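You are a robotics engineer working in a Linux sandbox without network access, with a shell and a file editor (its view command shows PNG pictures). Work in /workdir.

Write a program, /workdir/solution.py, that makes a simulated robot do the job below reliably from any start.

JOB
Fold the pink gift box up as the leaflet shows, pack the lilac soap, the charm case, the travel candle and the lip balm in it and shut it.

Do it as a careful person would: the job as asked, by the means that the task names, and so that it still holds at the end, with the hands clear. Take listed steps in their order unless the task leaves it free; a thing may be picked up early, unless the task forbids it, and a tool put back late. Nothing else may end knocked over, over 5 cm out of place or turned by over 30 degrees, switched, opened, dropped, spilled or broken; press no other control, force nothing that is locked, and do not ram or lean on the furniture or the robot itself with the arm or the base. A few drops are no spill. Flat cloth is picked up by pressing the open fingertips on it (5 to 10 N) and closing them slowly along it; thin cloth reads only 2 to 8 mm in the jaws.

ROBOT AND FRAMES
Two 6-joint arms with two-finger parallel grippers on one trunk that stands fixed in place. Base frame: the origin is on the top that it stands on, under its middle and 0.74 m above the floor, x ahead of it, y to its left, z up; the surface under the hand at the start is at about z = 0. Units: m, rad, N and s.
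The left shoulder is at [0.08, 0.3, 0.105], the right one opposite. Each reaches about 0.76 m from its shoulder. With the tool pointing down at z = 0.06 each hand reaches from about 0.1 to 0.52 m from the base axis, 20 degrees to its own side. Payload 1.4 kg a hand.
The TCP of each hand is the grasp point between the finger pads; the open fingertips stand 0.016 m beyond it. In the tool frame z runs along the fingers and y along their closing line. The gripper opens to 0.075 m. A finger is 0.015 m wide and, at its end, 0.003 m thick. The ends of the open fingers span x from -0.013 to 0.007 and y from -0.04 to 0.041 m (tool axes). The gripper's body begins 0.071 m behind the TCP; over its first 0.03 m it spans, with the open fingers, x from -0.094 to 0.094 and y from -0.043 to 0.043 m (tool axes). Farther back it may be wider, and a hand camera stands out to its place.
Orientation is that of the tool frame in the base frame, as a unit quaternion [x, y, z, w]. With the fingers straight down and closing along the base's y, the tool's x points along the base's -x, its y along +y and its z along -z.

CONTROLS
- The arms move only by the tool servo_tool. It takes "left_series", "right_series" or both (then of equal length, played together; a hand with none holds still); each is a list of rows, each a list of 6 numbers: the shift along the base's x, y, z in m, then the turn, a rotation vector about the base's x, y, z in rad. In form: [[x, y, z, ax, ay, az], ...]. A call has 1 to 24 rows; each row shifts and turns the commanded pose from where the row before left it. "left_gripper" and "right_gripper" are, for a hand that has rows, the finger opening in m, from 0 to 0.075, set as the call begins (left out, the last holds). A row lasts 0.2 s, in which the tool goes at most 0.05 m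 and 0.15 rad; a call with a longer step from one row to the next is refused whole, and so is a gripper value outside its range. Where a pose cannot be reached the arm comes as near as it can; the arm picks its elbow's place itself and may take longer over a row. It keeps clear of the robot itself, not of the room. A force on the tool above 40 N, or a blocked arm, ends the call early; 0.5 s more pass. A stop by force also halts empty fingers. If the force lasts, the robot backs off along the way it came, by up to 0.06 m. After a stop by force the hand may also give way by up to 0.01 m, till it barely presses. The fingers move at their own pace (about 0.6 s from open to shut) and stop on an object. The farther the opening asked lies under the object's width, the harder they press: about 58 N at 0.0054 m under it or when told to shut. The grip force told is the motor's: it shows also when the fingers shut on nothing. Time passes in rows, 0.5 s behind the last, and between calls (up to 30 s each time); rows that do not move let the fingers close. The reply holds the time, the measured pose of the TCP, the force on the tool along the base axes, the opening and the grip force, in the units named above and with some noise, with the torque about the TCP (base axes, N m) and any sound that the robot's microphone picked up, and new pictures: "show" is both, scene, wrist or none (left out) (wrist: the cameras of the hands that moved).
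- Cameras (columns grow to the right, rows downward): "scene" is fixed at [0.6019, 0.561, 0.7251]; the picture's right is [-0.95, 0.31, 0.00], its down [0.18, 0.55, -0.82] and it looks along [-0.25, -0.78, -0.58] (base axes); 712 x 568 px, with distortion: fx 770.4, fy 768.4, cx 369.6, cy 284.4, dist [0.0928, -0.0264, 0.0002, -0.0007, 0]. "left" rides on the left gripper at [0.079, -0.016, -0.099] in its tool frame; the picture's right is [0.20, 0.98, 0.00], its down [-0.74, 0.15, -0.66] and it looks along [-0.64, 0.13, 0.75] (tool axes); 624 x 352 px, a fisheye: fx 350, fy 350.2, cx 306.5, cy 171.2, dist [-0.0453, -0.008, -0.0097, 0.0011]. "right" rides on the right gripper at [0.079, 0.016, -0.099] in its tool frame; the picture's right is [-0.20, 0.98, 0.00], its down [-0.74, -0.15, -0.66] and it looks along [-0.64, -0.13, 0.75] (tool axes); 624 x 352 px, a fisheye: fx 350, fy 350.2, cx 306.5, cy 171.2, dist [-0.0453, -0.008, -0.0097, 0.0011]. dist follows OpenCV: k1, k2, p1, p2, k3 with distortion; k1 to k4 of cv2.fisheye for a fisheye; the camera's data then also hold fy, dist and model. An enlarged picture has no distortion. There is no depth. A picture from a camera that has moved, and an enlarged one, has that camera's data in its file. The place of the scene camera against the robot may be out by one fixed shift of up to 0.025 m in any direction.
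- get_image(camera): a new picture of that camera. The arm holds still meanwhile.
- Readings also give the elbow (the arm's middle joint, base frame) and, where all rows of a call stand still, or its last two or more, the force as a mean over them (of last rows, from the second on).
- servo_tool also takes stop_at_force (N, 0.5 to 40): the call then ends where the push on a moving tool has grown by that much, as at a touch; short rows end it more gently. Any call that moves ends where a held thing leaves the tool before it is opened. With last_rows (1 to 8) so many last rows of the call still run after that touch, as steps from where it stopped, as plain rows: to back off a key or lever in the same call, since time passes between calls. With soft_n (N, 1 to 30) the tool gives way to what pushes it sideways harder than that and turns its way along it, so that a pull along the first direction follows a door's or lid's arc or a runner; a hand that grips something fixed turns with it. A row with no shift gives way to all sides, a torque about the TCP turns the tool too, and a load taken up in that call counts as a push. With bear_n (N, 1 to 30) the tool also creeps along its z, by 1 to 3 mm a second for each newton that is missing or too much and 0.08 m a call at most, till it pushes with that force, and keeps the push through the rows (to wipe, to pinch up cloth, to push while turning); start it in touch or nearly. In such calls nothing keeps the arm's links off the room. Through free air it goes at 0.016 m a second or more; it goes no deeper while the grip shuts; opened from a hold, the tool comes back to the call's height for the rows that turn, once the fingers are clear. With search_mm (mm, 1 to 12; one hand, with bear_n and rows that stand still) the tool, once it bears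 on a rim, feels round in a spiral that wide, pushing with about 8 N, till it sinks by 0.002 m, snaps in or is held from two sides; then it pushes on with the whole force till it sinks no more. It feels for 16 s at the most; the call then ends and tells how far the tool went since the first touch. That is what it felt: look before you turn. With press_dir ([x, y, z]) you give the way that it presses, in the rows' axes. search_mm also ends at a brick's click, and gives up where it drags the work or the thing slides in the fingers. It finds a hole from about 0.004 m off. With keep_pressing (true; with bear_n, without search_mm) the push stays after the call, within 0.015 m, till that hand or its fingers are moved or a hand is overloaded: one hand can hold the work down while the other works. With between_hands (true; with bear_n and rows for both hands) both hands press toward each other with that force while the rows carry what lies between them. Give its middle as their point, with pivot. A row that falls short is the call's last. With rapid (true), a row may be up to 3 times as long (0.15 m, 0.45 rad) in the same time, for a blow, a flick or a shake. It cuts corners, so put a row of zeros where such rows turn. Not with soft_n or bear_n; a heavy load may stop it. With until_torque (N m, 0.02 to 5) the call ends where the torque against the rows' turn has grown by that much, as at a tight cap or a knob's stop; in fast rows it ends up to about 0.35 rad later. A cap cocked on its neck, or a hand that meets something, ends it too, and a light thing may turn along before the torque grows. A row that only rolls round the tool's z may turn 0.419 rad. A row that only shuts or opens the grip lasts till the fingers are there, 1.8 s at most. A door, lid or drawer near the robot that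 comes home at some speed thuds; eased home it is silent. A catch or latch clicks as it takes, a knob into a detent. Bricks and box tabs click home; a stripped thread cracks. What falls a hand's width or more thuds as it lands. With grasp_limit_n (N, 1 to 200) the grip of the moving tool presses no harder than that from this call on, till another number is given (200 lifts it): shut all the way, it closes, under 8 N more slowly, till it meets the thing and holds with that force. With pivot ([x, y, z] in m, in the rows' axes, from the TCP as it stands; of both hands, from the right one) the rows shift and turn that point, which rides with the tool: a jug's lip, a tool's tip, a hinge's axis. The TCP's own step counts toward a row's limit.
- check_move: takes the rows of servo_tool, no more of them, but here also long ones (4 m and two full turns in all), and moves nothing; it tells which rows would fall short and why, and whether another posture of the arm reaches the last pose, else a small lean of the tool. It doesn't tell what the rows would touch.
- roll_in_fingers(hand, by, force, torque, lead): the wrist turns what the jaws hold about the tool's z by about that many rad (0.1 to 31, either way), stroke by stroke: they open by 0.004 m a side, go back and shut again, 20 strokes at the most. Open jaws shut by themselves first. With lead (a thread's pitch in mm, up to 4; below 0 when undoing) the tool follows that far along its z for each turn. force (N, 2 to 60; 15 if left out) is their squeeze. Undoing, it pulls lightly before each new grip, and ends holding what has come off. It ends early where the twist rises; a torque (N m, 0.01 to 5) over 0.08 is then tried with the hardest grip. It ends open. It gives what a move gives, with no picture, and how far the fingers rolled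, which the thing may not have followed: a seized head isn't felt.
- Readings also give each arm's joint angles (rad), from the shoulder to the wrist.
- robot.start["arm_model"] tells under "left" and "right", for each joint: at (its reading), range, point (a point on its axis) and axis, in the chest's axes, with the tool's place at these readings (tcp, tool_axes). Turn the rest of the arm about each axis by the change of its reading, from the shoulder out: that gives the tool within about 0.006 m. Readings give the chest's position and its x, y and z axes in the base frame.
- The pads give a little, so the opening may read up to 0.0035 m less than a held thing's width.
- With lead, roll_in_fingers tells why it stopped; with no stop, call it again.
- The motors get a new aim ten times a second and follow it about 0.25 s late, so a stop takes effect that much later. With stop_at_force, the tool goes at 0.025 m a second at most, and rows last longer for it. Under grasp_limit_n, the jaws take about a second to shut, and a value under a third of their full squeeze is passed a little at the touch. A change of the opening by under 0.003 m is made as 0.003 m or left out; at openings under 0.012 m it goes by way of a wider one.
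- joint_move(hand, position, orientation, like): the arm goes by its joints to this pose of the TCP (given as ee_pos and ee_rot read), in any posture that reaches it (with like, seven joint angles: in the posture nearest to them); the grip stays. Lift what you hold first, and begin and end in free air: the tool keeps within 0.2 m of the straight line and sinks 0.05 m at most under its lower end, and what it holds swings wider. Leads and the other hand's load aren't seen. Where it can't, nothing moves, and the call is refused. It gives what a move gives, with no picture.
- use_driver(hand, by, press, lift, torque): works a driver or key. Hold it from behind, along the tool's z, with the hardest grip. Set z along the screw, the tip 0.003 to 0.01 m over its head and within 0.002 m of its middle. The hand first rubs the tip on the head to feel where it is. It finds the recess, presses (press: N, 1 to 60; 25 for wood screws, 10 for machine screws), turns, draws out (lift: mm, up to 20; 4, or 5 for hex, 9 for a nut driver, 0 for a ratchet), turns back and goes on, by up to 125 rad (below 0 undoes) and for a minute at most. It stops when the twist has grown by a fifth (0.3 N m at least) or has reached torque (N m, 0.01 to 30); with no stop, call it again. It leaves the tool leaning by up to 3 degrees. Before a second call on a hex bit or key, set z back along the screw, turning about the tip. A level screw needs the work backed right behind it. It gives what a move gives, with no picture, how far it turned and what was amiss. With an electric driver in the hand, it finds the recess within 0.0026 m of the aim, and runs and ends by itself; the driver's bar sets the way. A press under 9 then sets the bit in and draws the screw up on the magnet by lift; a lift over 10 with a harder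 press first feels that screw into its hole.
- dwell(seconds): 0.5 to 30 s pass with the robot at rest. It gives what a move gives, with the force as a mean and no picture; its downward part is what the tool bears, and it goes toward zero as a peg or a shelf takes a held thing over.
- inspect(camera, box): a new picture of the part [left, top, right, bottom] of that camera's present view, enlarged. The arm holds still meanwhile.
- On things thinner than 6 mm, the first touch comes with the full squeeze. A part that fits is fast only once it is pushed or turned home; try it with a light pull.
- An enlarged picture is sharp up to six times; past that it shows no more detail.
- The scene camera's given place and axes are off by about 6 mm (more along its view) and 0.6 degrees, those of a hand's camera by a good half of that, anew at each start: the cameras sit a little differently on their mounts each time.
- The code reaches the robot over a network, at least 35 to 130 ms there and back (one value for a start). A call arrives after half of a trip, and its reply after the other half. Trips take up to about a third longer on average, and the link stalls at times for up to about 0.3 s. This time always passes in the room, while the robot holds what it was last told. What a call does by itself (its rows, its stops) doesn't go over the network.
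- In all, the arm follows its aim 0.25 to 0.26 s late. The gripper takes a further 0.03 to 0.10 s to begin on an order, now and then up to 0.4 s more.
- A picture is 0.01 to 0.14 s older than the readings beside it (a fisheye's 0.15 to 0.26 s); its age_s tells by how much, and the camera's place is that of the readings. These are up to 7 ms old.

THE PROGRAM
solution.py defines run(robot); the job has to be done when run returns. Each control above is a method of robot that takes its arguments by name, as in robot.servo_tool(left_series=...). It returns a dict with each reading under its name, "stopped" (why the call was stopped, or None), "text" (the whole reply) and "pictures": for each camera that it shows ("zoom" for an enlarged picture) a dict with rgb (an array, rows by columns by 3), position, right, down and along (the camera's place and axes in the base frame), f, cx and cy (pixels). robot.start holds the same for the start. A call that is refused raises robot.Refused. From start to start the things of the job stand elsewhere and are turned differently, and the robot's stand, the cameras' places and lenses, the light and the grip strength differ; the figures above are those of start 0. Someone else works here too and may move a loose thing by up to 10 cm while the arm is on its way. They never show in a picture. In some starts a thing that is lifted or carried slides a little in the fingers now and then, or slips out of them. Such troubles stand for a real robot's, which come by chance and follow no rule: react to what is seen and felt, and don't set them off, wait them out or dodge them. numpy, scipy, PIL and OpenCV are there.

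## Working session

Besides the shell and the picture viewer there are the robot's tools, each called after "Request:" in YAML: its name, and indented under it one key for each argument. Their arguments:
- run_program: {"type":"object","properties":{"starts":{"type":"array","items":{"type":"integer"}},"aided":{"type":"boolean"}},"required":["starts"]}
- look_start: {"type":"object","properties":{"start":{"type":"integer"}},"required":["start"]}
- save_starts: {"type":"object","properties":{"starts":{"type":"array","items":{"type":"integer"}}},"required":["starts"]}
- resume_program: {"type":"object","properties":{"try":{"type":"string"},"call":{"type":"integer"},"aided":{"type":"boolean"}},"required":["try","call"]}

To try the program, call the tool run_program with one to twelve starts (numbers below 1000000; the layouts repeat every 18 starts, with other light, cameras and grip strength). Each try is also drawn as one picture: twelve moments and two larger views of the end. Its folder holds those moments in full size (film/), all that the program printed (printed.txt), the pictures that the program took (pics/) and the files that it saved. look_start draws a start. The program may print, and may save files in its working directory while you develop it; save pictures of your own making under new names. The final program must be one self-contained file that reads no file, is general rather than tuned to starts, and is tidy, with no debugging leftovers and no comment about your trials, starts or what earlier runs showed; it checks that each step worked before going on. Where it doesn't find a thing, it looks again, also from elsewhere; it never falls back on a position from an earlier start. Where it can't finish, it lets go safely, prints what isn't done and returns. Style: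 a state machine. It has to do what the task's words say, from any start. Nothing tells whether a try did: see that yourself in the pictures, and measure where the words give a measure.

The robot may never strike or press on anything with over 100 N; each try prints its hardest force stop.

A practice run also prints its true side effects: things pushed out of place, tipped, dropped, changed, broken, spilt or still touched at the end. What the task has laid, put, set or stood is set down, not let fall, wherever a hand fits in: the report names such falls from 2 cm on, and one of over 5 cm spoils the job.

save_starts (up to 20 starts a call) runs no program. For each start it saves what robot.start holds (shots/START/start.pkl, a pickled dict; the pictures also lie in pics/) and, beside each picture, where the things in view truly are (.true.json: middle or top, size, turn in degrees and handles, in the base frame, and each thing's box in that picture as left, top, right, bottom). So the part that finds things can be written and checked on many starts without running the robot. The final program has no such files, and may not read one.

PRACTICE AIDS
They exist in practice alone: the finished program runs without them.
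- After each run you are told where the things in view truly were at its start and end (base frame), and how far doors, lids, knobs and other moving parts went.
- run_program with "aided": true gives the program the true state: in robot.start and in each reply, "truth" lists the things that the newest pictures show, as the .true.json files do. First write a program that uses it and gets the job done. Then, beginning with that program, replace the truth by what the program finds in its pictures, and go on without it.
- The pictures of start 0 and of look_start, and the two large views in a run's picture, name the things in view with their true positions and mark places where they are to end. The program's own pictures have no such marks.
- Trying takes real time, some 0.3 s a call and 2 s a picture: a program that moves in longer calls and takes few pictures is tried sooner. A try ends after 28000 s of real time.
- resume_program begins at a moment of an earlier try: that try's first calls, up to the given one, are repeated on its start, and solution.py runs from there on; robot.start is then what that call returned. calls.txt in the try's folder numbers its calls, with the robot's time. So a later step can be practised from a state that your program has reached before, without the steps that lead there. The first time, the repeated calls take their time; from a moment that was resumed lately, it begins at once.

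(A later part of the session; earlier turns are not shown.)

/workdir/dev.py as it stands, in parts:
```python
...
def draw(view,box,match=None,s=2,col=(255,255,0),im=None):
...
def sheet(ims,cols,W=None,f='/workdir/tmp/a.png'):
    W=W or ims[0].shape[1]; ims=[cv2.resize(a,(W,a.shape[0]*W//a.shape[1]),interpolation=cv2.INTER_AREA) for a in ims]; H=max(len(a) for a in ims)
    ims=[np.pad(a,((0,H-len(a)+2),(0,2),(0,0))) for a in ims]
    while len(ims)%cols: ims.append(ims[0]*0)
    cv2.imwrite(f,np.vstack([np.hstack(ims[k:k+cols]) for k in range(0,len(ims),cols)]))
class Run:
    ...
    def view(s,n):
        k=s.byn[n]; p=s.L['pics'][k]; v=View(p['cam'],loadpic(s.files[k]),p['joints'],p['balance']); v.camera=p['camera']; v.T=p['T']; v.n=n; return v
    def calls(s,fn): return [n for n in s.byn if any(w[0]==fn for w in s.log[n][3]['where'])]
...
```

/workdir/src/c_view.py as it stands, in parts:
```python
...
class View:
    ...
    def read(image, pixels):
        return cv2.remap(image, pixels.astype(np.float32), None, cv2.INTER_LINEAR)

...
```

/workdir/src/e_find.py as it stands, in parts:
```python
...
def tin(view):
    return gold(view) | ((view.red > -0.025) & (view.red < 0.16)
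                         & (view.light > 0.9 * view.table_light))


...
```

Request:
run_program:
  starts: [0,1,3,5,6,7,8,9]
  aided: true

```text
start 0: the program ran to its end; ended at 935 s after 590 calls; force stops 0; side effects: none; picture: runs/066_start0/film.png
truly, at the start (base frame, m): pink gift box middle [0.261, -0.298, 0.002], turned 85.0 degrees; lilac soap middle [0.399, -0.546, 0.013], turned 122.0 degrees; pink gift box inside top [0.26, -0.298, 0.003], turned 85.0 degrees; charm case middle [0.178, -0.55, 0.015], turned 152.0 degrees; travel candle middle [0.12, -0.053, 0.014], turned -34.0 degrees; lip balm middle [0.407, -0.005, 0.012], turned -84.0 degrees; pink gift box inner wall middle [0.399, -0.309, 0.002], turned to 0.0 degrees (shut 90.0, open 0.0); pink gift box wall top middle [0.374, -0.307, 0.002], turned to -0.0 degrees (shut 90.0, open 0.0); pink gift box front wall middle [0.349, -0.305, 0.002], turned to -0.0 degrees (shut 90.0, open 0.0); pink gift box right front ear middle [0.361, -0.193, 0.002], turned to -0.0 degrees (shut 90.0, open 0.0); pink gift box left front ear middle [0.342, -0.418, 0.002], turned to -0.0 degrees (shut 90.0, open 0.0); pink gift box right side middle [0.271, -0.185, 0.002], turned to 0.0 degrees (shut 90.0, open 0.0); pink gift box left side middle [0.252, -0.411, 0.002], turned to 0.0 degrees (shut 90.0, open 0.0); pink gift box back wall middle [0.173, -0.291, 0.002], turned to -0.0 degrees (shut 90.0, open 0.0); pink gift box right back ear middle [0.183, -0.178, 0.002], turned to 0.0 degrees (shut 90.0, open 0.0); pink gift box left back ear middle [0.165, -0.403, 0.002], turned to 0.0 degrees (shut 90.0, open 0.0)
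truly, at the end (base frame, m): pink gift box middle [0.254, 0.083, 0.002], turned -175.0 degrees; lilac soap middle [0.226, 0.091, 0.016], turned -177.0 degrees; pink gift box inside top [0.255, 0.081, 0.003], turned -175.0 degrees; charm case middle [0.309, 0.092, 0.018], turned -179.0 degrees; travel candle middle [0.262, 0.034, 0.018], turned 123.0 degrees; lip balm middle [0.27, 0.1, 0.015], turned -167.0 degrees; pink gift box lid flap middle [0.274, -0.15, 0.067], turned to 43.1 degrees (shut 90.0, open 0.0); pink gift box wall top middle [0.249, 0.146, 0.045], turned to 86.6 degrees (shut 90.0, open 0.0); pink gift box right lid wing middle [0.181, -0.088, 0.05], turned to 89.3 degrees (shut 90.0, open 0.0); pink gift box left lid wing middle [0.355, -0.073, 0.05], turned to 89.1 degrees (shut 90.0, open 0.0); pink gift box lid middle [0.268, -0.083, 0.034], turned to -0.6 degrees (shut 90.0, open 0.0); pink gift box inner wall middle [0.249, 0.142, 0.024], turned to 92.4 degrees (shut 90.0, open 0.0); pink gift box front wall middle [0.249, 0.149, 0.023], turned to 89.3 degrees (shut 90.0, open 0.0); pink gift box left front ear middle [0.313, 0.151, 0.023], turned to 89.5 degrees (shut 90.0, open 0.0); pink gift box right front ear middle [0.184, 0.14, 0.024], turned to 89.5 degrees (shut 90.0, open 0.0); pink gift box left side middle [0.346, 0.09, 0.023], turned to 89.2 degrees (shut 90.0, open 0.0)
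truly, parts that move: pink gift box inner wall turns from 90 (shut) to 0 (open) degrees: 0 at the start, 0 to 110.5 on the way, 92.4 at the end; pink gift box wall top turns from 90 (shut) to 0 (open) degrees: -0 at the start, -0 to 98.5 on the way, 86.6 at the end; pink gift box front wall turns from 90 (shut) to 0 (open) degrees: -0 at the start, -0.3 to 91.6 on the way, 89.3 at the end; pink gift box right front ear turns from 90 (shut) to 0 (open) degrees: -0 at the start, -1.3 to 132.9 on the way, 89.5 at the end; pink gift box left front ear turns from 90 (shut) to 0 (open) degrees: -0 at the start, -1.4 to 164.4 on the way, 89.5 at the end; pink gift box right side turns from 90 (shut) to 0 (open) degrees: 0 at the start, 0 to 136.6 on the way, 88.9 at the end; pink gift box left side turns from 90 (shut) to 0 (open) degrees: 0 at the start, 0 to 136.1 on the way, 89.2 at the end; pink gift box back wall turns from 90 (shut) to 0 (open) degrees: -0 at the start, -1.1 to 20.3 on the way, 18.2 at the end

start 1: the program ran to its end; ended at 292 s after 164 calls; force stops 0; side effects: pamper box left side is still touched; picture: runs/066_start1/film.png
truly, at the start (base frame, m): pink gift box middle [0.237, -0.318, 0.002], turned 75.0 degrees; lilac soap middle [0.024, -0.542, 0.013], turned -10.0 degrees; pink gift box inside top [0.235, -0.318, 0.003], turned 75.0 degrees; charm case middle [0.254, -0.546, 0.015], turned 30.0 degrees; travel candle middle [0.159, -0.056, 0.014], turned -85.0 degrees; lip balm middle [0.258, -0.087, 0.012], turned -34.0 degrees; pink gift box inner wall middle [0.369, -0.354, 0.002], turned to 0.0 degrees (shut 90.0, open 0.0); pink gift box wall top middle [0.346, -0.348, 0.002], turned to -0.0 degrees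 (shut 90.0, open 0.0); pink gift box right front ear middle [0.353, -0.233, 0.002], turned to -0.0 degrees (shut 90.0, open 0.0); pink gift box front wall middle [0.322, -0.341, 0.002], turned to -0.0 degrees (shut 90.0, open 0.0); pink gift box right side middle [0.266, -0.209, 0.002], turned to 0.0 degrees (shut 90.0, open 0.0); pink gift box left front ear middle [0.294, -0.451, 0.002], turned to -0.0 degrees (shut 90.0, open 0.0); pink gift box left side middle [0.207, -0.427, 0.002], turned to 0.0 degrees (shut 90.0, open 0.0); pink gift box right back ear middle [0.182, -0.186, 0.002], turned to 0.0 degrees (shut 90.0, open 0.0); pink gift box back wall middle [0.151, -0.295, 0.002], turned to -0.0 degrees (shut 90.0, open 0.0); pink gift box left back ear middle [0.122, -0.404, 0.002], turned to 0.0 degrees (shut 90.0, open 0.0)
truly, at the end (base frame, m): pink gift box middle [0.282, -0.001, 0.002], turned 89.0 degrees; lilac soap middle [0.024, -0.542, 0.013], turned -10.0 degrees; pink gift box inside top [0.28, -0.001, 0.004], turned 89.0 degrees; charm case middle [0.254, -0.546, 0.015], turned 30.0 degrees; travel candle middle [0.162, -0.578, 0.014], turned 129.0 degrees; lip balm middle [0.232, -0.65, 0.012], turned -140.0 degrees; pink gift box left side middle [0.281, -0.11, 0.016], turned to 37.4 degrees (shut 90.0, open 0.0); pink gift box left back ear middle [0.193, -0.109, 0.016], turned to 0.6 degrees (shut 90.0, open 0.0); pink gift box left front ear middle [0.371, -0.111, 0.016], turned to 0.5 degrees (shut 90.0, open 0.0); pink gift box front wall middle [0.37, -0.003, 0.002], turned to -0.0 degrees (shut 90.0, open 0.0); pink gift box back wall middle [0.194, 0.0, 0.002], turned to 0.2 degrees (shut 90.0, open 0.0); pink gift box wall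 top middle [0.395, -0.003, 0.003], turned to 0.0 degrees (shut 90.0, open 0.0); pink gift box left lid wing middle [0.107, -0.102, 0.002], turned to 0.2 degrees (shut 90.0, open 0.0); pink gift box inner wall middle [0.42, -0.003, 0.003], turned to 0.0 degrees (shut 90.0, open 0.0); pink gift box lid middle [0.111, 0.001, 0.002], turned to 0.0 degrees (shut 90.0, open 0.0); pink gift box right front ear middle [0.374, 0.097, 0.022], turned to -1.3 degrees (shut 90.0, open 0.0)
truly, parts that move: pink gift box inner wall turns from 90 (shut) to 0 (open) degrees: 0 at the start, 0 to 0 on the way, 0 at the end; pink gift box wall top turns from 90 (shut) to 0 (open) degrees: -0 at the start, -0 to -0 on the way, 0 at the end; pink gift box right front ear turns from 90 (shut) to 0 (open) degrees: -0 at the start, -1.3 to 2.7 on the way, -1.3 at the end; pink gift box front wall turns from 90 (shut) to 0 (open) degrees: -0 at the start, -0.2 to 1.1 on the way, -0 at the end; pink gift box right side turns from 90 (shut) to 0 (open) degrees: 0 at the start, 0 to 136.6 on the way, 69.5 at the end; pink gift box left front ear turns from 90 (shut) to 0 (open) degrees: -0 at the start, -0 to 2.7 on the way, 0.5 at the end; pink gift box left side turns from 90 (shut) to 0 (open) degrees: 0 at the start, 0 to 42.8 on the way, 37.4 at the end; pink gift box right back ear turns from 90 (shut) to 0 (open) degrees: 0 at the start, -1.3 to 0.6 on the way, -1.3 at the end

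start 3: the program ran to its end; ended at 760 s after 446 calls; force stops 0; side effects: none; picture: runs/066_start3/film.png
truly, at the start (base frame, m): pink gift box middle [0.201, 0.117, 0.002], turned 85.0 degrees; pink gift box inside top [0.199, 0.117, 0.003], turned 85.0 degrees; charm case middle [0.272, -0.081, 0.015], turned 136.0 degrees; travel candle middle [0.207, 0.445, 0.014], turned -177.0 degrees; lip balm middle [0.307, 0.373, 0.012], turned 30.0 degrees; pink gift box right front ear middle [0.301, 0.221, 0.002], turned to -0.0 degrees (shut 90.0, open 0.0); pink gift box right side middle [0.211, 0.229, 0.002], turned to 0.0 degrees (shut 90.0, open 0.0); pink gift box inner wall middle [0.338, 0.104, 0.002], turned to 0.0 degrees (shut 90.0, open 0.0); pink gift box wall top middle [0.313, 0.106, 0.002], turned to -0.0 degrees (shut 90.0, open 0.0); pink gift box front wall middle [0.289, 0.109, 0.002], turned to -0.0 degrees (shut 90.0, open 0.0); pink gift box right back ear middle [0.124, 0.237, 0.002], turned to 0.0 degrees (shut 90.0, open 0.0); pink gift box left front ear middle [0.281, -0.004, 0.002], turned to -0.0 degrees (shut 90.0, open 0.0); pink gift box back wall middle [0.113, 0.125, 0.002], turned to -0.0 degrees (shut 90.0, open 0.0); pink gift box left side middle [0.191, 0.004, 0.002], turned to 0.0 degrees (shut 90.0, open 0.0); pink gift box right lid wing middle [0.037, 0.235, 0.002], turned to 0.0 degrees (shut 90.0, open 0.0); pink gift box lid middle [0.03, 0.132, 0.002], turned to -0.0 degrees (shut 90.0, open 0.0)
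truly, at the end (base frame, m): pink gift box middle [0.185, 0.018, 0.002], turned -92.0 degrees; lilac soap middle [0.239, 0.555, 0.013], turned 135.0 degrees; pink gift box inside top [0.187, 0.018, 0.003], turned -92.0 degrees; charm case middle [0.243, -0.5, 0.015], turned -135.0 degrees; travel candle middle [0.135, 0.585, 0.014], turned -177.0 degrees; lip balm middle [0.315, 0.479, 0.012], turned 14.0 degrees; pink gift box left side middle [0.189, 0.12, 0.021], turned to 62.9 degrees (shut 90.0, open 0.0); pink gift box left front ear middle [0.121, 0.098, 0.033], turned to 81.6 degrees (shut 90.0, open 0.0); pink gift box left back ear middle [0.253, 0.095, 0.032], turned to 85.5 degrees (shut 90.0, open 0.0); pink gift box inner wall middle [0.107, 0.021, 0.052], turned to 60.5 degrees (shut 90.0, open 0.0); pink gift box front wall middle [0.104, 0.021, 0.018], turned to 48.6 degrees (shut 90.0, open 0.0); pink gift box wall top middle [0.09, 0.022, 0.037], turned to 36.8 degrees (shut 90.0, open 0.0); pink gift box back wall middle [0.272, 0.015, 0.008], turned to 17.4 degrees (shut 90.0, open 0.0); pink gift box right front ear middle [0.11, -0.053, 0.03], turned to 71.5 degrees (shut 90.0, open 0.0); pink gift box right back ear middle [0.247, -0.059, 0.03], turned to 85.9 degrees (shut 90.0, open 0.0); pink gift box right side middle [0.181, -0.08, 0.022], turned to 71.3 degrees (shut 90.0, open 0.0)
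truly, parts that move: pink gift box right front ear turns from 90 (shut) to 0 (open) degrees: -0 at the start, -1.3 to 132.5 on the way, 71.5 at the end; pink gift box right side turns from 90 (shut) to 0 (open) degrees: 0 at the start, 0 to 136.4 on the way, 71.3 at the end; pink gift box inner wall turns from 90 (shut) to 0 (open) degrees: 0 at the start, 0 to 114.9 on the way, 60.5 at the end; pink gift box wall top turns from 90 (shut) to 0 (open) degrees: -0 at the start, -0 to 73.7 on the way, 36.8 at the end; pink gift box front wall turns from 90 (shut) to 0 (open) degrees: -0 at the start, -0.4 to 90.7 on the way, 48.6 at the end; pink gift box right back ear turns from 90 (shut) to 0 (open) degrees: 0 at the start, -1.3 to 165.8 on the way, 85.9 at the end; pink gift box left front ear turns from 90 (shut) to 0 (open) degrees: -0 at the start, -1.4 to 156.1 on the way, 81.6 at the end; pink gift box back wall turns from 90 (shut) to 0 (open) degrees: -0 at the start, -1.4 to 18.3 on the way, 17.4 at the end

start 5: the program ran to its end; ended at 221 s after 118 calls; force stops 0; side effects: none; picture: runs/066_start5/film.png
truly, at the start (base frame, m): pink gift box middle [0.322, 0.24, 0.002], turned 116.0 degrees; lilac soap middle [0.224, 0.012, 0.013], turned 120.0 degrees; pink gift box inside top [0.32, 0.239, 0.003], turned 116.0 degrees; charm case middle [0.014, 0.126, 0.015], turned 166.0 degrees; travel candle middle [0.253, 0.443, 0.014], turned 104.0 degrees; lip balm middle [0.296, 0.539, 0.012], turned -97.0 degrees; pink gift box right front ear middle [0.354, 0.381, 0.002], turned to -0.0 degrees (shut 90.0, open 0.0); pink gift box right side middle [0.273, 0.342, 0.002], turned to 0.0 degrees (shut 90.0, open 0.0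); pink gift box right back ear middle [0.194, 0.303, 0.002], turned to 0.0 degrees (shut 90.0, open 0.0); pink gift box right lid wing middle [0.121, 0.256, 0.002], turned to 0.0 degrees (shut 90.0, open 0.0); pink gift box front wall middle [0.401, 0.278, 0.002], turned to -0.0 degrees (shut 90.0, open 0.0); pink gift box wall top middle [0.424, 0.289, 0.002], turned to -0.0 degrees (shut 90.0, open 0.0); pink gift box inner wall middle [0.446, 0.3, 0.002], turned to 0.0 degrees (shut 90.0, open 0.0); pink gift box left back ear middle [0.292, 0.1, 0.002], turned to 0.0 degrees (shut 90.0, open 0.0); pink gift box left lid wing middle [0.21, 0.071, 0.002], turned to 0.0 degrees (shut 90.0, open 0.0); pink gift box back wall middle [0.243, 0.201, 0.002], turned to -0.0 degrees (shut 90.0, open 0.0)
truly, at the end (base frame, m): pink gift box middle [0.322, 0.24, 0.002], turned 116.0 degrees; lilac soap middle [0.196, 0.559, 0.013], turned -45.0 degrees; pink gift box inside top [0.32, 0.239, 0.003], turned 116.0 degrees; charm case middle [0.014, 0.126, 0.015], turned 166.0 degrees; travel candle middle [0.253, 0.443, 0.014], turned 104.0 degrees; lip balm middle [0.296, 0.539, 0.012], turned -97.0 degrees; pink gift box lid flap middle [0.097, 0.131, 0.002], turned to 0.0 degrees (shut 90.0, open 0.0); pink gift box lid middle [0.168, 0.165, 0.002], turned to -0.0 degrees (shut 90.0, open 0.0); pink gift box left lid wing middle [0.21, 0.071, 0.002], turned to 0.0 degrees (shut 90.0, open 0.0); pink gift box right lid wing middle [0.121, 0.256, 0.002], turned to 0.0 degrees (shut 90.0, open 0.0); pink gift box back wall middle [0.243, 0.201, 0.002], turned to -0.0 degrees (shut 90.0, open 0.0); pink gift box left back ear middle [0.292, 0.1, 0.002], turned to 0.0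 degrees (shut 90.0, open 0.0); pink gift box right back ear middle [0.194, 0.303, 0.002], turned to 0.0 degrees (shut 90.0, open 0.0); pink gift box left side middle [0.371, 0.138, 0.002], turned to 0.0 degrees (shut 90.0, open 0.0); pink gift box right side middle [0.273, 0.342, 0.002], turned to 0.0 degrees (shut 90.0, open 0.0); leaflet middle [-0.162, 0.266, 0.133], turned 89.0 degrees
truly, parts that move: pink gift box right front ear turns from 90 (shut) to 0 (open) degrees: -0 at the start, -0 to -0 on the way, -0 at the end; pink gift box right side turns from 90 (shut) to 0 (open) degrees: 0 at the start, 0 to 0 on the way, 0 at the end; pink gift box right back ear turns from 90 (shut) to 0 (open) degrees: 0 at the start, 0 to 0 on the way, 0 at the end; pink gift box right lid wing turns from 90 (shut) to 0 (open) degrees: 0 at the start, 0 to 0 on the way, 0 at the end; pink gift box front wall turns from 90 (shut) to 0 (open) degrees: -0 at the start, -0 to -0 on the way, -0 at the end; pink gift box wall top turns from 90 (shut) to 0 (open) degrees: -0 at the start, -0 to -0 on the way, -0 at the end; pink gift box inner wall turns from 90 (shut) to 0 (open) degrees: 0 at the start, 0 to 0 on the way, 0 at the end; pink gift box left back ear turns from 90 (shut) to 0 (open) degrees: 0 at the start, 0 to 0 on the way, 0 at the end

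start 6: the program ran to its end; ended at 988 s after 594 calls; force stops 0; side effects: none; picture: runs/066_start6/film.png
truly, at the start (base frame, m): pink gift box middle [0.252, -0.288, 0.002], turned 116.0 degrees; lilac soap middle [0.188, -0.497, 0.013], turned -49.0 degrees; pink gift box inside top [0.251, -0.289, 0.003], turned 116.0 degrees; charm case middle [0.279, -0.515, 0.015], turned 161.0 degrees; travel candle middle [0.1, -0.069, 0.014], turned -115.0 degrees; lip balm middle [0.236, -0.079, 0.012], turned -170.0 degrees; pink gift box left front ear middle [0.383, -0.351, 0.002], turned to -0.0 degrees (shut 90.0, open 0.0); pink gift box inner wall middle [0.376, -0.228, 0.002], turned to 0.0 degrees (shut 90.0, open 0.0); pink gift box wall top middle [0.354, -0.239, 0.002], turned to -0.0 degrees (shut 90.0, open 0.0); pink gift box front wall middle [0.332, -0.25, 0.002], turned to -0.0 degrees (shut 90.0, open 0.0); pink gift box left side middle [0.301, -0.39, 0.002], turned to 0.0 degrees (shut 90.0, open 0.0); pink gift box right front ear middle [0.285, -0.147, 0.002], turned to -0.0 degrees (shut 90.0, open 0.0); pink gift box left back ear middle [0.222, -0.428, 0.002], turned to 0.0 degrees (shut 90.0, open 0.0); pink gift box right side middle [0.203, -0.186, 0.002], turned to 0.0 degrees (shut 90.0, open 0.0); pink gift box back wall middle [0.173, -0.327, 0.002], turned to -0.0 degrees (shut 90.0, open 0.0); pink gift box right back ear middle [0.124, -0.225, 0.002], turned to 0.0 degrees (shut 90.0, open 0.0)
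truly, at the end (base frame, m): pink gift box middle [0.259, 0.087, 0.002], turned -175.0 degrees; lilac soap middle [0.208, 0.076, 0.016], turned -175.0 degrees; pink gift box inside top [0.259, 0.085, 0.003], turned -175.0 degrees; charm case middle [0.306, 0.101, 0.018], turned -85.0 degrees; travel candle middle [0.269, 0.039, 0.018], turned 67.0 degrees; lip balm middle [0.249, 0.095, 0.015], turned -166.0 degrees; pink gift box lid flap middle [0.279, -0.146, 0.065], turned to 43.6 degrees (shut 90.0, open 0.0); pink gift box wall top middle [0.254, 0.15, 0.045], turned to 85.3 degrees (shut 90.0, open 0.0); pink gift box right lid wing middle [0.186, -0.084, 0.048], turned to 89.7 degrees (shut 90.0, open 0.0); pink gift box left lid wing middle [0.36, -0.07, 0.048], turned to 89.6 degrees (shut 90.0, open 0.0); pink gift box lid middle [0.273, -0.079, 0.032], turned to -0.5 degrees (shut 90.0, open 0.0); pink gift box inner wall middle [0.254, 0.146, 0.024], turned to 93.7 degrees (shut 90.0, open 0.0); pink gift box front wall middle [0.253, 0.154, 0.023], turned to 89.3 degrees (shut 90.0, open 0.0); pink gift box left front ear middle [0.318, 0.156, 0.023], turned to 89.5 degrees (shut 90.0, open 0.0); pink gift box right front ear middle [0.189, 0.145, 0.024], turned to 89.5 degrees (shut 90.0, open 0.0); pink gift box left side middle [0.35, 0.095, 0.023], turned to 89.2 degrees (shut 90.0, open 0.0)
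truly, parts that move: pink gift box left front ear turns from 90 (shut) to 0 (open) degrees: -0 at the start, -1.4 to 158.4 on the way, 89.5 at the end; pink gift box inner wall turns from 90 (shut) to 0 (open) degrees: 0 at the start, 0 to 112.9 on the way, 93.7 at the end; pink gift box wall top turns from 90 (shut) to 0 (open) degrees: -0 at the start, -0 to 87.6 on the way, 85.3 at the end; pink gift box front wall turns from 90 (shut) to 0 (open) degrees: -0 at the start, -0.3 to 90.7 on the way, 89.3 at the end; pink gift box left side turns from 90 (shut) to 0 (open) degrees: 0 at the start, 0 to 135.9 on the way, 89.2 at the end; pink gift box right front ear turns from 90 (shut) to 0 (open) degrees: -0 at the start, -1.3 to 133.4 on the way, 89.5 at the end; pink gift box left back ear turns from 90 (shut) to 0 (open) degrees: 0 at the start, -1.4 to 165.7 on the way, 86.3 at the end; pink gift box right side turns from 90 (shut) to 0 (open) degrees: 0 at the start, 0 to 136.7 on the way, 88.8 at the end

start 7: the program ran to its end; ended at 982 s after 611 calls; force stops 0; side effects: none; picture: runs/066_start7/film.png
truly, at the start (base frame, m): pink gift box middle [0.265, -0.342, 0.002], turned 66.0 degrees; lilac soap middle [0.115, -0.592, 0.013], turned -172.0 degrees; pink gift box inside top [0.264, -0.341, 0.003], turned 66.0 degrees; charm case middle [0.318, -0.644, 0.015], turned 15.0 degrees; travel candle middle [0.2, -0.096, 0.014], turned 151.0 degrees; lip balm middle [0.32, -0.092, 0.012], turned 122.0 degrees; pink gift box right front ear middle [0.394, -0.275, 0.002], turned to -0.0 degrees (shut 90.0, open 0.0); pink gift box front wall middle [0.346, -0.378, 0.002], turned to -0.0 degrees (shut 90.0, open 0.0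); pink gift box wall top middle [0.369, -0.388, 0.002], turned to -0.0 degrees (shut 90.0, open 0.0); pink gift box right side middle [0.311, -0.239, 0.002], turned to 0.0 degrees (shut 90.0, open 0.0); pink gift box inner wall middle [0.391, -0.398, 0.002], turned to 0.0 degrees (shut 90.0, open 0.0); pink gift box right back ear middle [0.231, -0.203, 0.002], turned to 0.0 degrees (shut 90.0, open 0.0); pink gift box left front ear middle [0.302, -0.482, 0.002], turned to -0.0 degrees (shut 90.0, open 0.0); pink gift box back wall middle [0.185, -0.306, 0.002], turned to -0.0 degrees (shut 90.0, open 0.0); pink gift box left side middle [0.22, -0.446, 0.002], turned to 0.0 degrees (shut 90.0, open 0.0); pink gift box right lid wing middle [0.148, -0.178, 0.002], turned to 0.0 degrees (shut 90.0, open 0.0)
truly, at the end (base frame, m): pink gift box middle [0.256, 0.086, 0.002], turned -175.0 degrees; lilac soap middle [0.204, 0.072, 0.016], turned 6.0 degrees; pink gift box inside top [0.256, 0.084, 0.003], turned -175.0 degrees; charm case middle [0.312, 0.104, 0.018], turned 94.0 degrees; travel candle middle [0.265, 0.041, 0.017], turned -176.0 degrees; lip balm middle [0.247, 0.088, 0.015], turned 103.0 degrees; pink gift box lid flap middle [0.276, -0.149, 0.062], turned to 43.1 degrees (shut 90.0, open 0.0); pink gift box wall top middle [0.25, 0.149, 0.045], turned to 85.5 degrees (shut 90.0, open 0.0); pink gift box right lid wing middle [0.183, -0.087, 0.046], turned to 89.1 degrees (shut 90.0, open 0.0); pink gift box left lid wing middle [0.357, -0.072, 0.046], turned to 89.3 degrees (shut 90.0, open 0.0); pink gift box lid middle [0.27, -0.081, 0.03], turned to -0.6 degrees (shut 90.0, open 0.0); pink gift box inner wall middle [0.251, 0.145, 0.024],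 turned to 93.5 degrees (shut 90.0, open 0.0); pink gift box front wall middle [0.25, 0.152, 0.023], turned to 89.3 degrees (shut 90.0, open 0.0); pink gift box right front ear middle [0.186, 0.143, 0.024], turned to 89.5 degrees (shut 90.0, open 0.0); pink gift box left side middle [0.347, 0.094, 0.023], turned to 89.5 degrees (shut 90.0, open 0.0); pink gift box right side middle [0.164, 0.078, 0.023], turned to 88.7 degrees (shut 90.0, open 0.0)
truly, parts that move: pink gift box right front ear turns from 90 (shut) to 0 (open) degrees: -0 at the start, -1.3 to 133.4 on the way, 89.5 at the end; pink gift box front wall turns from 90 (shut) to 0 (open) degrees: -0 at the start, -0.4 to 90.7 on the way, 89.3 at the end; pink gift box wall top turns from 90 (shut) to 0 (open) degrees: -0 at the start, -0 to 87.8 on the way, 85.5 at the end; pink gift box right side turns from 90 (shut) to 0 (open) degrees: 0 at the start, 0 to 136.4 on the way, 88.7 at the end; pink gift box inner wall turns from 90 (shut) to 0 (open) degrees: 0 at the start, 0 to 115.2 on the way, 93.5 at the end; pink gift box right back ear turns from 90 (shut) to 0 (open) degrees: 0 at the start, -1.3 to 165.4 on the way, 85.8 at the end; pink gift box left front ear turns from 90 (shut) to 0 (open) degrees: -0 at the start, -1.3 to 154.8 on the way, 89.5 at the end; pink gift box back wall turns from 90 (shut) to 0 (open) degrees: -0 at the start, -1.1 to 18.1 on the way, 16.4 at the end

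start 8: the program ran to its end; ended at 158 s after 100 calls; force stops 0; side effects: none; picture: runs/066_start8/film.png
truly, at the start (base frame, m): pink gift box middle [0.298, -0.315, 0.002], turned 94.0 degrees; lilac soap middle [0.15, -0.521, 0.013], turned -130.0 degrees; pink gift box inside top [0.296, -0.316, 0.003], turned 94.0 degrees; charm case middle [0.367, -0.587, 0.015], turned 163.0 degrees; travel candle middle [0.04, -0.126, 0.014], turned 0.0 degrees; lip balm middle [0.256, -0.065, 0.012], turned 129.0 degrees; pink gift box front wall middle [0.386, -0.31, 0.002], turned to -0.0 degrees (shut 90.0, open 0.0); pink gift box wall top middle [0.411, -0.308, 0.002], turned to -0.0 degrees (shut 90.0, open 0.0); pink gift box inner wall middle [0.435, -0.306, 0.002], turned to 0.0 degrees (shut 90.0, open 0.0); pink gift box right front ear middle [0.381, -0.197, 0.002], turned to -0.0 degrees (shut 90.0, open 0.0); pink gift box left front ear middle [0.396, -0.422, 0.002], turned to -0.0 degrees (shut 90.0, open 0.0); pink gift box right side middle [0.29, -0.203, 0.002], turned to 0.0 degrees (shut 90.0, open 0.0); pink gift box left side middle [0.306, -0.428, 0.002], turned to 0.0 degrees (shut 90.0, open 0.0); pink gift box back wall middle [0.21, -0.321, 0.002], turned to -0.0 degrees (shut 90.0, open 0.0); pink gift box right back ear middle [0.203, -0.209, 0.002], turned to 0.0 degrees (shut 90.0, open 0.0); pink gift box left back ear middle [0.218, -0.434, 0.002], turned to 0.0 degrees (shut 90.0, open 0.0)
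truly, at the end (base frame, m): pink gift box middle [0.298, -0.315, 0.002], turned 94.0 degrees; lilac soap middle [0.15, -0.521, 0.013], turned -130.0 degrees; pink gift box inside top [0.296, -0.316, 0.003], turned 94.0 degrees; charm case middle [0.367, -0.587, 0.015], turned 163.0 degrees; travel candle middle [0.04, -0.126, 0.014], turned 0.0 degrees; lip balm middle [0.256, -0.065, 0.012], turned 129.0 degrees; pink gift box right lid wing middle [0.118, -0.224, 0.002], turned to 0.0 degrees (shut 90.0, open 0.0); pink gift box right back ear middle [0.203, -0.209, 0.002], turned to 0.0 degrees (shut 90.0, open 0.0); pink gift box lid flap middle [0.049, -0.332, 0.002], turned to 0.0 degrees (shut 90.0, open 0.0); pink gift box lid middle [0.127, -0.327, 0.002], turned to -0.0 degrees (shut 90.0, open 0.0); leaflet middle [-0.139, -0.281, 0.133], turned 86.0 degrees; pink gift box back wall middle [0.21, -0.321, 0.002], turned to -0.0 degrees (shut 90.0, open 0.0); pink gift box right side middle [0.29, -0.203, 0.002], turned to 0.0 degrees (shut 90.0, open 0.0); pink gift box left lid wing middle [0.131, -0.43, 0.002], turned to 0.0 degrees (shut 90.0, open 0.0); pink gift box right front ear middle [0.381, -0.197, 0.002], turned to -0.0 degrees (shut 90.0, open 0.0); pink gift box left back ear middle [0.218, -0.434, 0.002], turned to 0.0 degrees (shut 90.0, open 0.0)
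truly, parts that move: pink gift box front wall turns from 90 (shut) to 0 (open) degrees: -0 at the start, -0 to -0 on the way, -0 at the end; pink gift box wall top turns from 90 (shut) to 0 (open) degrees: -0 at the start, -0 to -0 on the way, -0 at the end; pink gift box inner wall turns from 90 (shut) to 0 (open) degrees: 0 at the start, 0 to 0 on the way, 0 at the end; pink gift box right front ear turns from 90 (shut) to 0 (open) degrees: -0 at the start, -0 to -0 on the way, -0 at the end; pink gift box left front ear turns from 90 (shut) to 0 (open) degrees: -0 at the start, -0 to -0 on the way, -0 at the end; pink gift box right side turns from 90 (shut) to 0 (open) degrees: 0 at the start, 0 to 0 on the way, 0 at the end; pink gift box left side turns from 90 (shut) to 0 (open) degrees: 0 at the start, 0 to 0 on the way, 0 at the end; pink gift box back wall turns from 90 (shut) to 0 (open) degrees: -0 at the start, -0 to -0 on the way, -0 at the end

start 9: the program ran to its end; ended at 644 s after 378 calls; force stops 0; side effects: pamper box left side is still touched; picture: runs/066_start9/film.png
truly, at the start (base frame, m): pink gift box middle [0.259, -0.22, 0.002], turned 57.0 degrees; lilac soap middle [0.025, -0.494, 0.013], turned -44.0 degrees; pink gift box inside top [0.258, -0.219, 0.003], turned 57.0 degrees; charm case middle [0.296, -0.456, 0.015], turned 51.0 degrees; travel candle middle [0.352, 0.101, 0.014], turned -120.0 degrees; lip balm middle [0.246, -0.009, 0.012], turned -90.0 degrees; pink gift box inner wall middle [0.374, -0.295, 0.002], turned to 0.0 degrees (shut 90.0, open 0.0); pink gift box wall top middle [0.354, -0.282, 0.002], turned to -0.0 degrees (shut 90.0, open 0.0); pink gift box front wall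 middle [0.333, -0.268, 0.002], turned to -0.0 degrees (shut 90.0, open 0.0); pink gift box right front ear middle [0.397, -0.175, 0.002], turned to -0.0 degrees (shut 90.0, open 0.0); pink gift box left front ear middle [0.272, -0.364, 0.002], turned to -0.0 degrees (shut 90.0, open 0.0); pink gift box right side middle [0.322, -0.125, 0.002], turned to 0.0 degrees (shut 90.0, open 0.0); pink gift box left side middle [0.197, -0.314, 0.002], turned to 0.0 degrees (shut 90.0, open 0.0); pink gift box back wall middle [0.186, -0.171, 0.002], turned to -0.0 degrees (shut 90.0, open 0.0); pink gift box right back ear middle [0.248, -0.077, 0.002], turned to 0.0 degrees (shut 90.0, open 0.0); pink gift box left back ear middle [0.124, -0.266, 0.002], turned to 0.0 degrees (shut 90.0, open 0.0)
truly, at the end (base frame, m): pink gift box middle [0.256, -0.008, 0.038], turned 155.0 degrees; lilac soap middle [0.025, -0.494, 0.013], turned -44.0 degrees; pink gift box inside top [0.255, -0.009, 0.039], turned 155.0 degrees; charm case middle [0.219, -0.554, 0.015], turned 44.0 degrees; travel candle middle [0.313, -0.545, 0.014], turned 137.0 degrees; lip balm middle [0.143, -0.631, 0.012], turned 121.0 degrees; pink gift box left side middle [0.332, -0.042, 0.09], turned to 79.0 degrees (shut 90.0, open 0.0); pink gift box left back ear middle [0.282, -0.09, 0.088], turned to 86.9 degrees (shut 90.0, open 0.0); pink gift box left front ear middle [0.336, 0.029, 0.083], turned to 83.7 degrees (shut 90.0, open 0.0); pink gift box back wall middle [0.218, -0.087, 0.04], turned to -0.3 degrees (shut 90.0, open 0.0); pink gift box inner wall middle [0.286, 0.085, 0.071], turned to 69.1 degrees (shut 90.0, open 0.0); pink gift box left lid wing middle [0.269, -0.206, 0.077], turned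 to 0.5 degrees (shut 90.0, open 0.0); pink gift box wall top middle [0.297, 0.093, 0.053], turned to 38.7 degrees (shut 90.0, open 0.0); pink gift box front wall middle [0.291, 0.072, 0.043], turned to 22.9 degrees (shut 90.0, open 0.0); pink gift box lid middle [0.182, -0.162, 0.043], turned to -0.0 degrees (shut 90.0, open 0.0); pink gift box right back ear middle [0.147, -0.028, 0.041], turned to 85.0 degrees (shut 90.0, open 0.0)
truly, parts that move: pink gift box inner wall turns from 90 (shut) to 0 (open) degrees: 0 at the start, 0 to 118.5 on the way, 69.1 at the end; pink gift box wall top turns from 90 (shut) to 0 (open) degrees: -0 at the start, -0 to 70.9 on the way, 38.7 at the end; pink gift box front wall turns from 90 (shut) to 0 (open) degrees: -0 at the start, -0.2 to 90.7 on the way, 22.9 at the end; pink gift box right front ear turns from 90 (shut) to 0 (open) degrees: -0 at the start, -1.4 to 133.2 on the way, 74.4 at the end; pink gift box left front ear turns from 90 (shut) to 0 (open) degrees: -0 at the start, -1.3 to 163.2 on the way, 83.7 at the end; pink gift box right side turns from 90 (shut) to 0 (open) degrees: 0 at the start, 0 to 135.9 on the way, 54.4 at the end; pink gift box left side turns from 90 (shut) to 0 (open) degrees: 0 at the start, 0 to 136.2 on the way, 79 at the end; pink gift box back wall turns from 90 (shut) to 0 (open) degrees: -0 at the start, -1.3 to 0.7 on the way, -0.3 at the end
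```

```bash
cd /workdir; ./out 066 '*' '^(!!|  >>|== END)'
```

```text
#### 066_start0
  >> 255 heard: click, click
!! TROUBLE the lip balm is not where it was put ['pack', 'carry', 'carry']
!! TROUBLE the lip balm is not to be seen ['pack', 'seek']
!! TROUBLE the lip balm is not held square ['pack', 'carry', 'carry', 'check_load']
!! TROUBLE the lip balm is not to be seen ['pack', 'seek']
== END recover 589 t934 (254,82,2) h95 ba=18 tu=43 be+85 w+89 be-86 w-89
#### 066_start1
!! TROUBLE the right hand cannot reach its goal ['fold_side', 'guide', 'solve']
!! TROUBLE the right hand cannot reach its goal ['fold_side', 'guide', 'solve']
!! TROUBLE the right hand cannot reach its goal ['fold_side', 'guide', 'solve']
!! TROUBLE the right hand cannot reach its goal ['fold_side', 'guide', 'solve']
== END recover 163 t292 (282,-1,2) h-1 s+70 s-37
#### 066_start3
!! TROUBLE the box is not to be seen ['fold_wing', 'shift_box', 'look', 'glance']
!! TROUBLE the left hand does not hold the side- panel ['pack', 'shift_box', 'take', 'clamp', 'check_grips']
!! TROUBLE the left hand does not hold the side- panel ['pack', 'shift_box', 'take', 'clamp', 'check_grips']
!! TROUBLE the left hand does not hold the side- panel ['pack', 'shift_box', 'take', 'clamp', 'check_grips']
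== END recover 445 t760 (185,18,2) h178 fr=49 to=37 in=60 ba=17 tu=43 s+71 fe+72 be+86 w+90 s-63 be-86 w-89
#### 066_start5
  >> 37 ch, approached as far as the arm can: row 9 (row 9: the arm would meet the robot's body; short by 0.041 m and 0.122 rad)
!! TROUBLE an arm fell short of its path ['clear_table', 'park', 'carry', 'carry', 'hover', 'travel', 'play']
  >> 64 ch, approached as far as the arm can: row 7 (row 7: the arm would meet the robot's body; short by 0.014 m and 0.087 rad)
!! TROUBLE an arm fell short of its path ['clear_table', 'park', 'carry', 'carry', 'hover', 'travel', 'play']
  >> 90 ch, approached as far as the arm can: row 7 (row 7: the arm would meet the robot's body; short by 0.013 m and 0.087 rad)
!! TROUBLE an arm fell short of its path ['clear_table', 'park', 'carry', 'carry', 'hover', 'travel', 'play']
  >> 116 ch, approached as far as the arm can: row 7 (row 7: the arm would meet the robot's body; short by 0.014 m and 0.087 rad)
!! TROUBLE an arm fell short of its path ['clear_table', 'park', 'carry', 'carry', 'hover', 'travel', 'play']
== END recover 117 t220 (322,240,2) h26 
#### 066_start6
  >> 260 heard: click, click
!! TROUBLE the lip balm is not where it was put ['pack', 'carry', 'carry']
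!! TROUBLE the lip balm is not to be seen ['pack', 'seek']
!! TROUBLE the lip balm is not to be seen ['pack', 'seek']
!! TROUBLE the lip balm is not to be seen ['pack', 'seek']
== END recover 593 t988 (259,87,2) h95 ba=16 tu=44 be+85 w+90 be-86 w-90
#### 066_start7
  >> 255 heard: click, click
!! TROUBLE the lip balm is not where it was put ['pack', 'carry', 'carry']
!! TROUBLE the lip balm is not to be seen ['pack', 'seek']
!! TROUBLE the lip balm is not to be seen ['pack', 'seek']
!! TROUBLE the lip balm is not to be seen ['pack', 'seek']
== END recover 610 t982 (256,86,2) h95 ba=17 tu=43 be+86 w+89 be-86 w-89
#### 066_start8
  >> 22 ch, approached as far as the arm can: row 1 (row 1: the arm would meet the robot's body; short by 0.005 m and 0.017 rad)
!! TROUBLE an arm fell short of its path ['clear_table', 'park', 'carry', 'carry', 'settle', 'play']
  >> 48 each, approached as far as the arm can: row 3 (row 3: the arm would meet the robot's body; short by 0.006 m and 0.0 rad)
!! TROUBLE an arm fell short of its path ['clear_table', 'park', 'carry', 'carry', 'move', 'play']
  >> 73 each, approached as far as the arm can: row 3 (row 3: the arm would meet the robot's body; short by 0.005 m and 0.0 rad)
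!! TROUBLE an arm fell short of its path ['clear_table', 'park', 'carry', 'carry', 'move', 'play']
  >> 98 each, approached as far as the arm can: row 3 (row 3: the arm would meet the robot's body; short by 0.004 m and 0.0 rad)
!! TROUBLE an arm fell short of its path ['clear_table', 'park', 'carry', 'carry', 'move', 'play']
== END recover 99 t158 (298,-315,2) h4 
#### 066_start9
!! TROUBLE the inner wall does not come down ['roll_front']
  >> 344 reach, approached as far as the arm can: row 8 (row 8: the arm would meet the other arm; short by 0.011 m and 0.052 rad)
!! TROUBLE an arm fell short of its path ['raise_front', 'slide_on', 'travel', 'play']
  >> 360  reach, approached as far as the arm can: row 8 (row 8: the arm would meet the other arm; short by 0.012 m and 0.07 rad)
!! TROUBLE an arm fell short of its path ['raise_front', 'slide_on', 'travel', 'play']
  >> 376  reach, approached as far as the arm can: row 8 (row 8: the arm would meet the other arm; short by 0.013 m and 0.07 rad)
!! TROUBLE an arm fell short of its path ['raise_front', 'slide_on', 'travel', 'play']
== END recover 377 t644 (256,-8,37) h64 nose-2 roll-20 fr=23 to=39 in=69 s+54 fe+74 be+85 s-79 fe-84 be-87
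```

```bash
cd /workdir && cat tmp/t3.py; cat > tmp/u2.py <<'E'
exec(open('/workdir/dev.py').read())
ims=[]
for r in ('066_start0','066_start6','066_start7'):
    R=Run(r); ns=R.calls('sight'); 
    tr=[e[0] for e in R.L['log'] if e[1]=='inspect'][0]
    ns=[n for n in ns if n<tr][-3:]
    for n in ns[1:]:
        v=R.view(n); im=draw(v,None,s=1); ims.append(im)
    m=tin(v); im=im.copy(); im[m]=(0,255,0); ims.append(im)
sheet(ims,3)
E
python3 tmp/u2.py
```

```text
exec(open('/workdir/dev.py').read())
ims=[]
for r in sys.argv[1:]:
    R=Run(r)
    for n in R.calls('sight'):
        v=R.view(n); im=draw(v,None,s=1); txt=''
        for name,g in GIFTS.items():
            for m,p in g.sightings(v):
                txt+=' %s %.2f'%(name[:3],m)
                for q in v.project(apply(p,g.rings[0])): cv2.circle(im,tuple(q.round().astype(int)),1,(0,0,255),-1)
        cv2.putText(im,r[-4:]+' %d'%n+txt,(4,16),0,0.6,(0,255,255),2); ims.append(im)
sheet(ims[:16],4,480)
```

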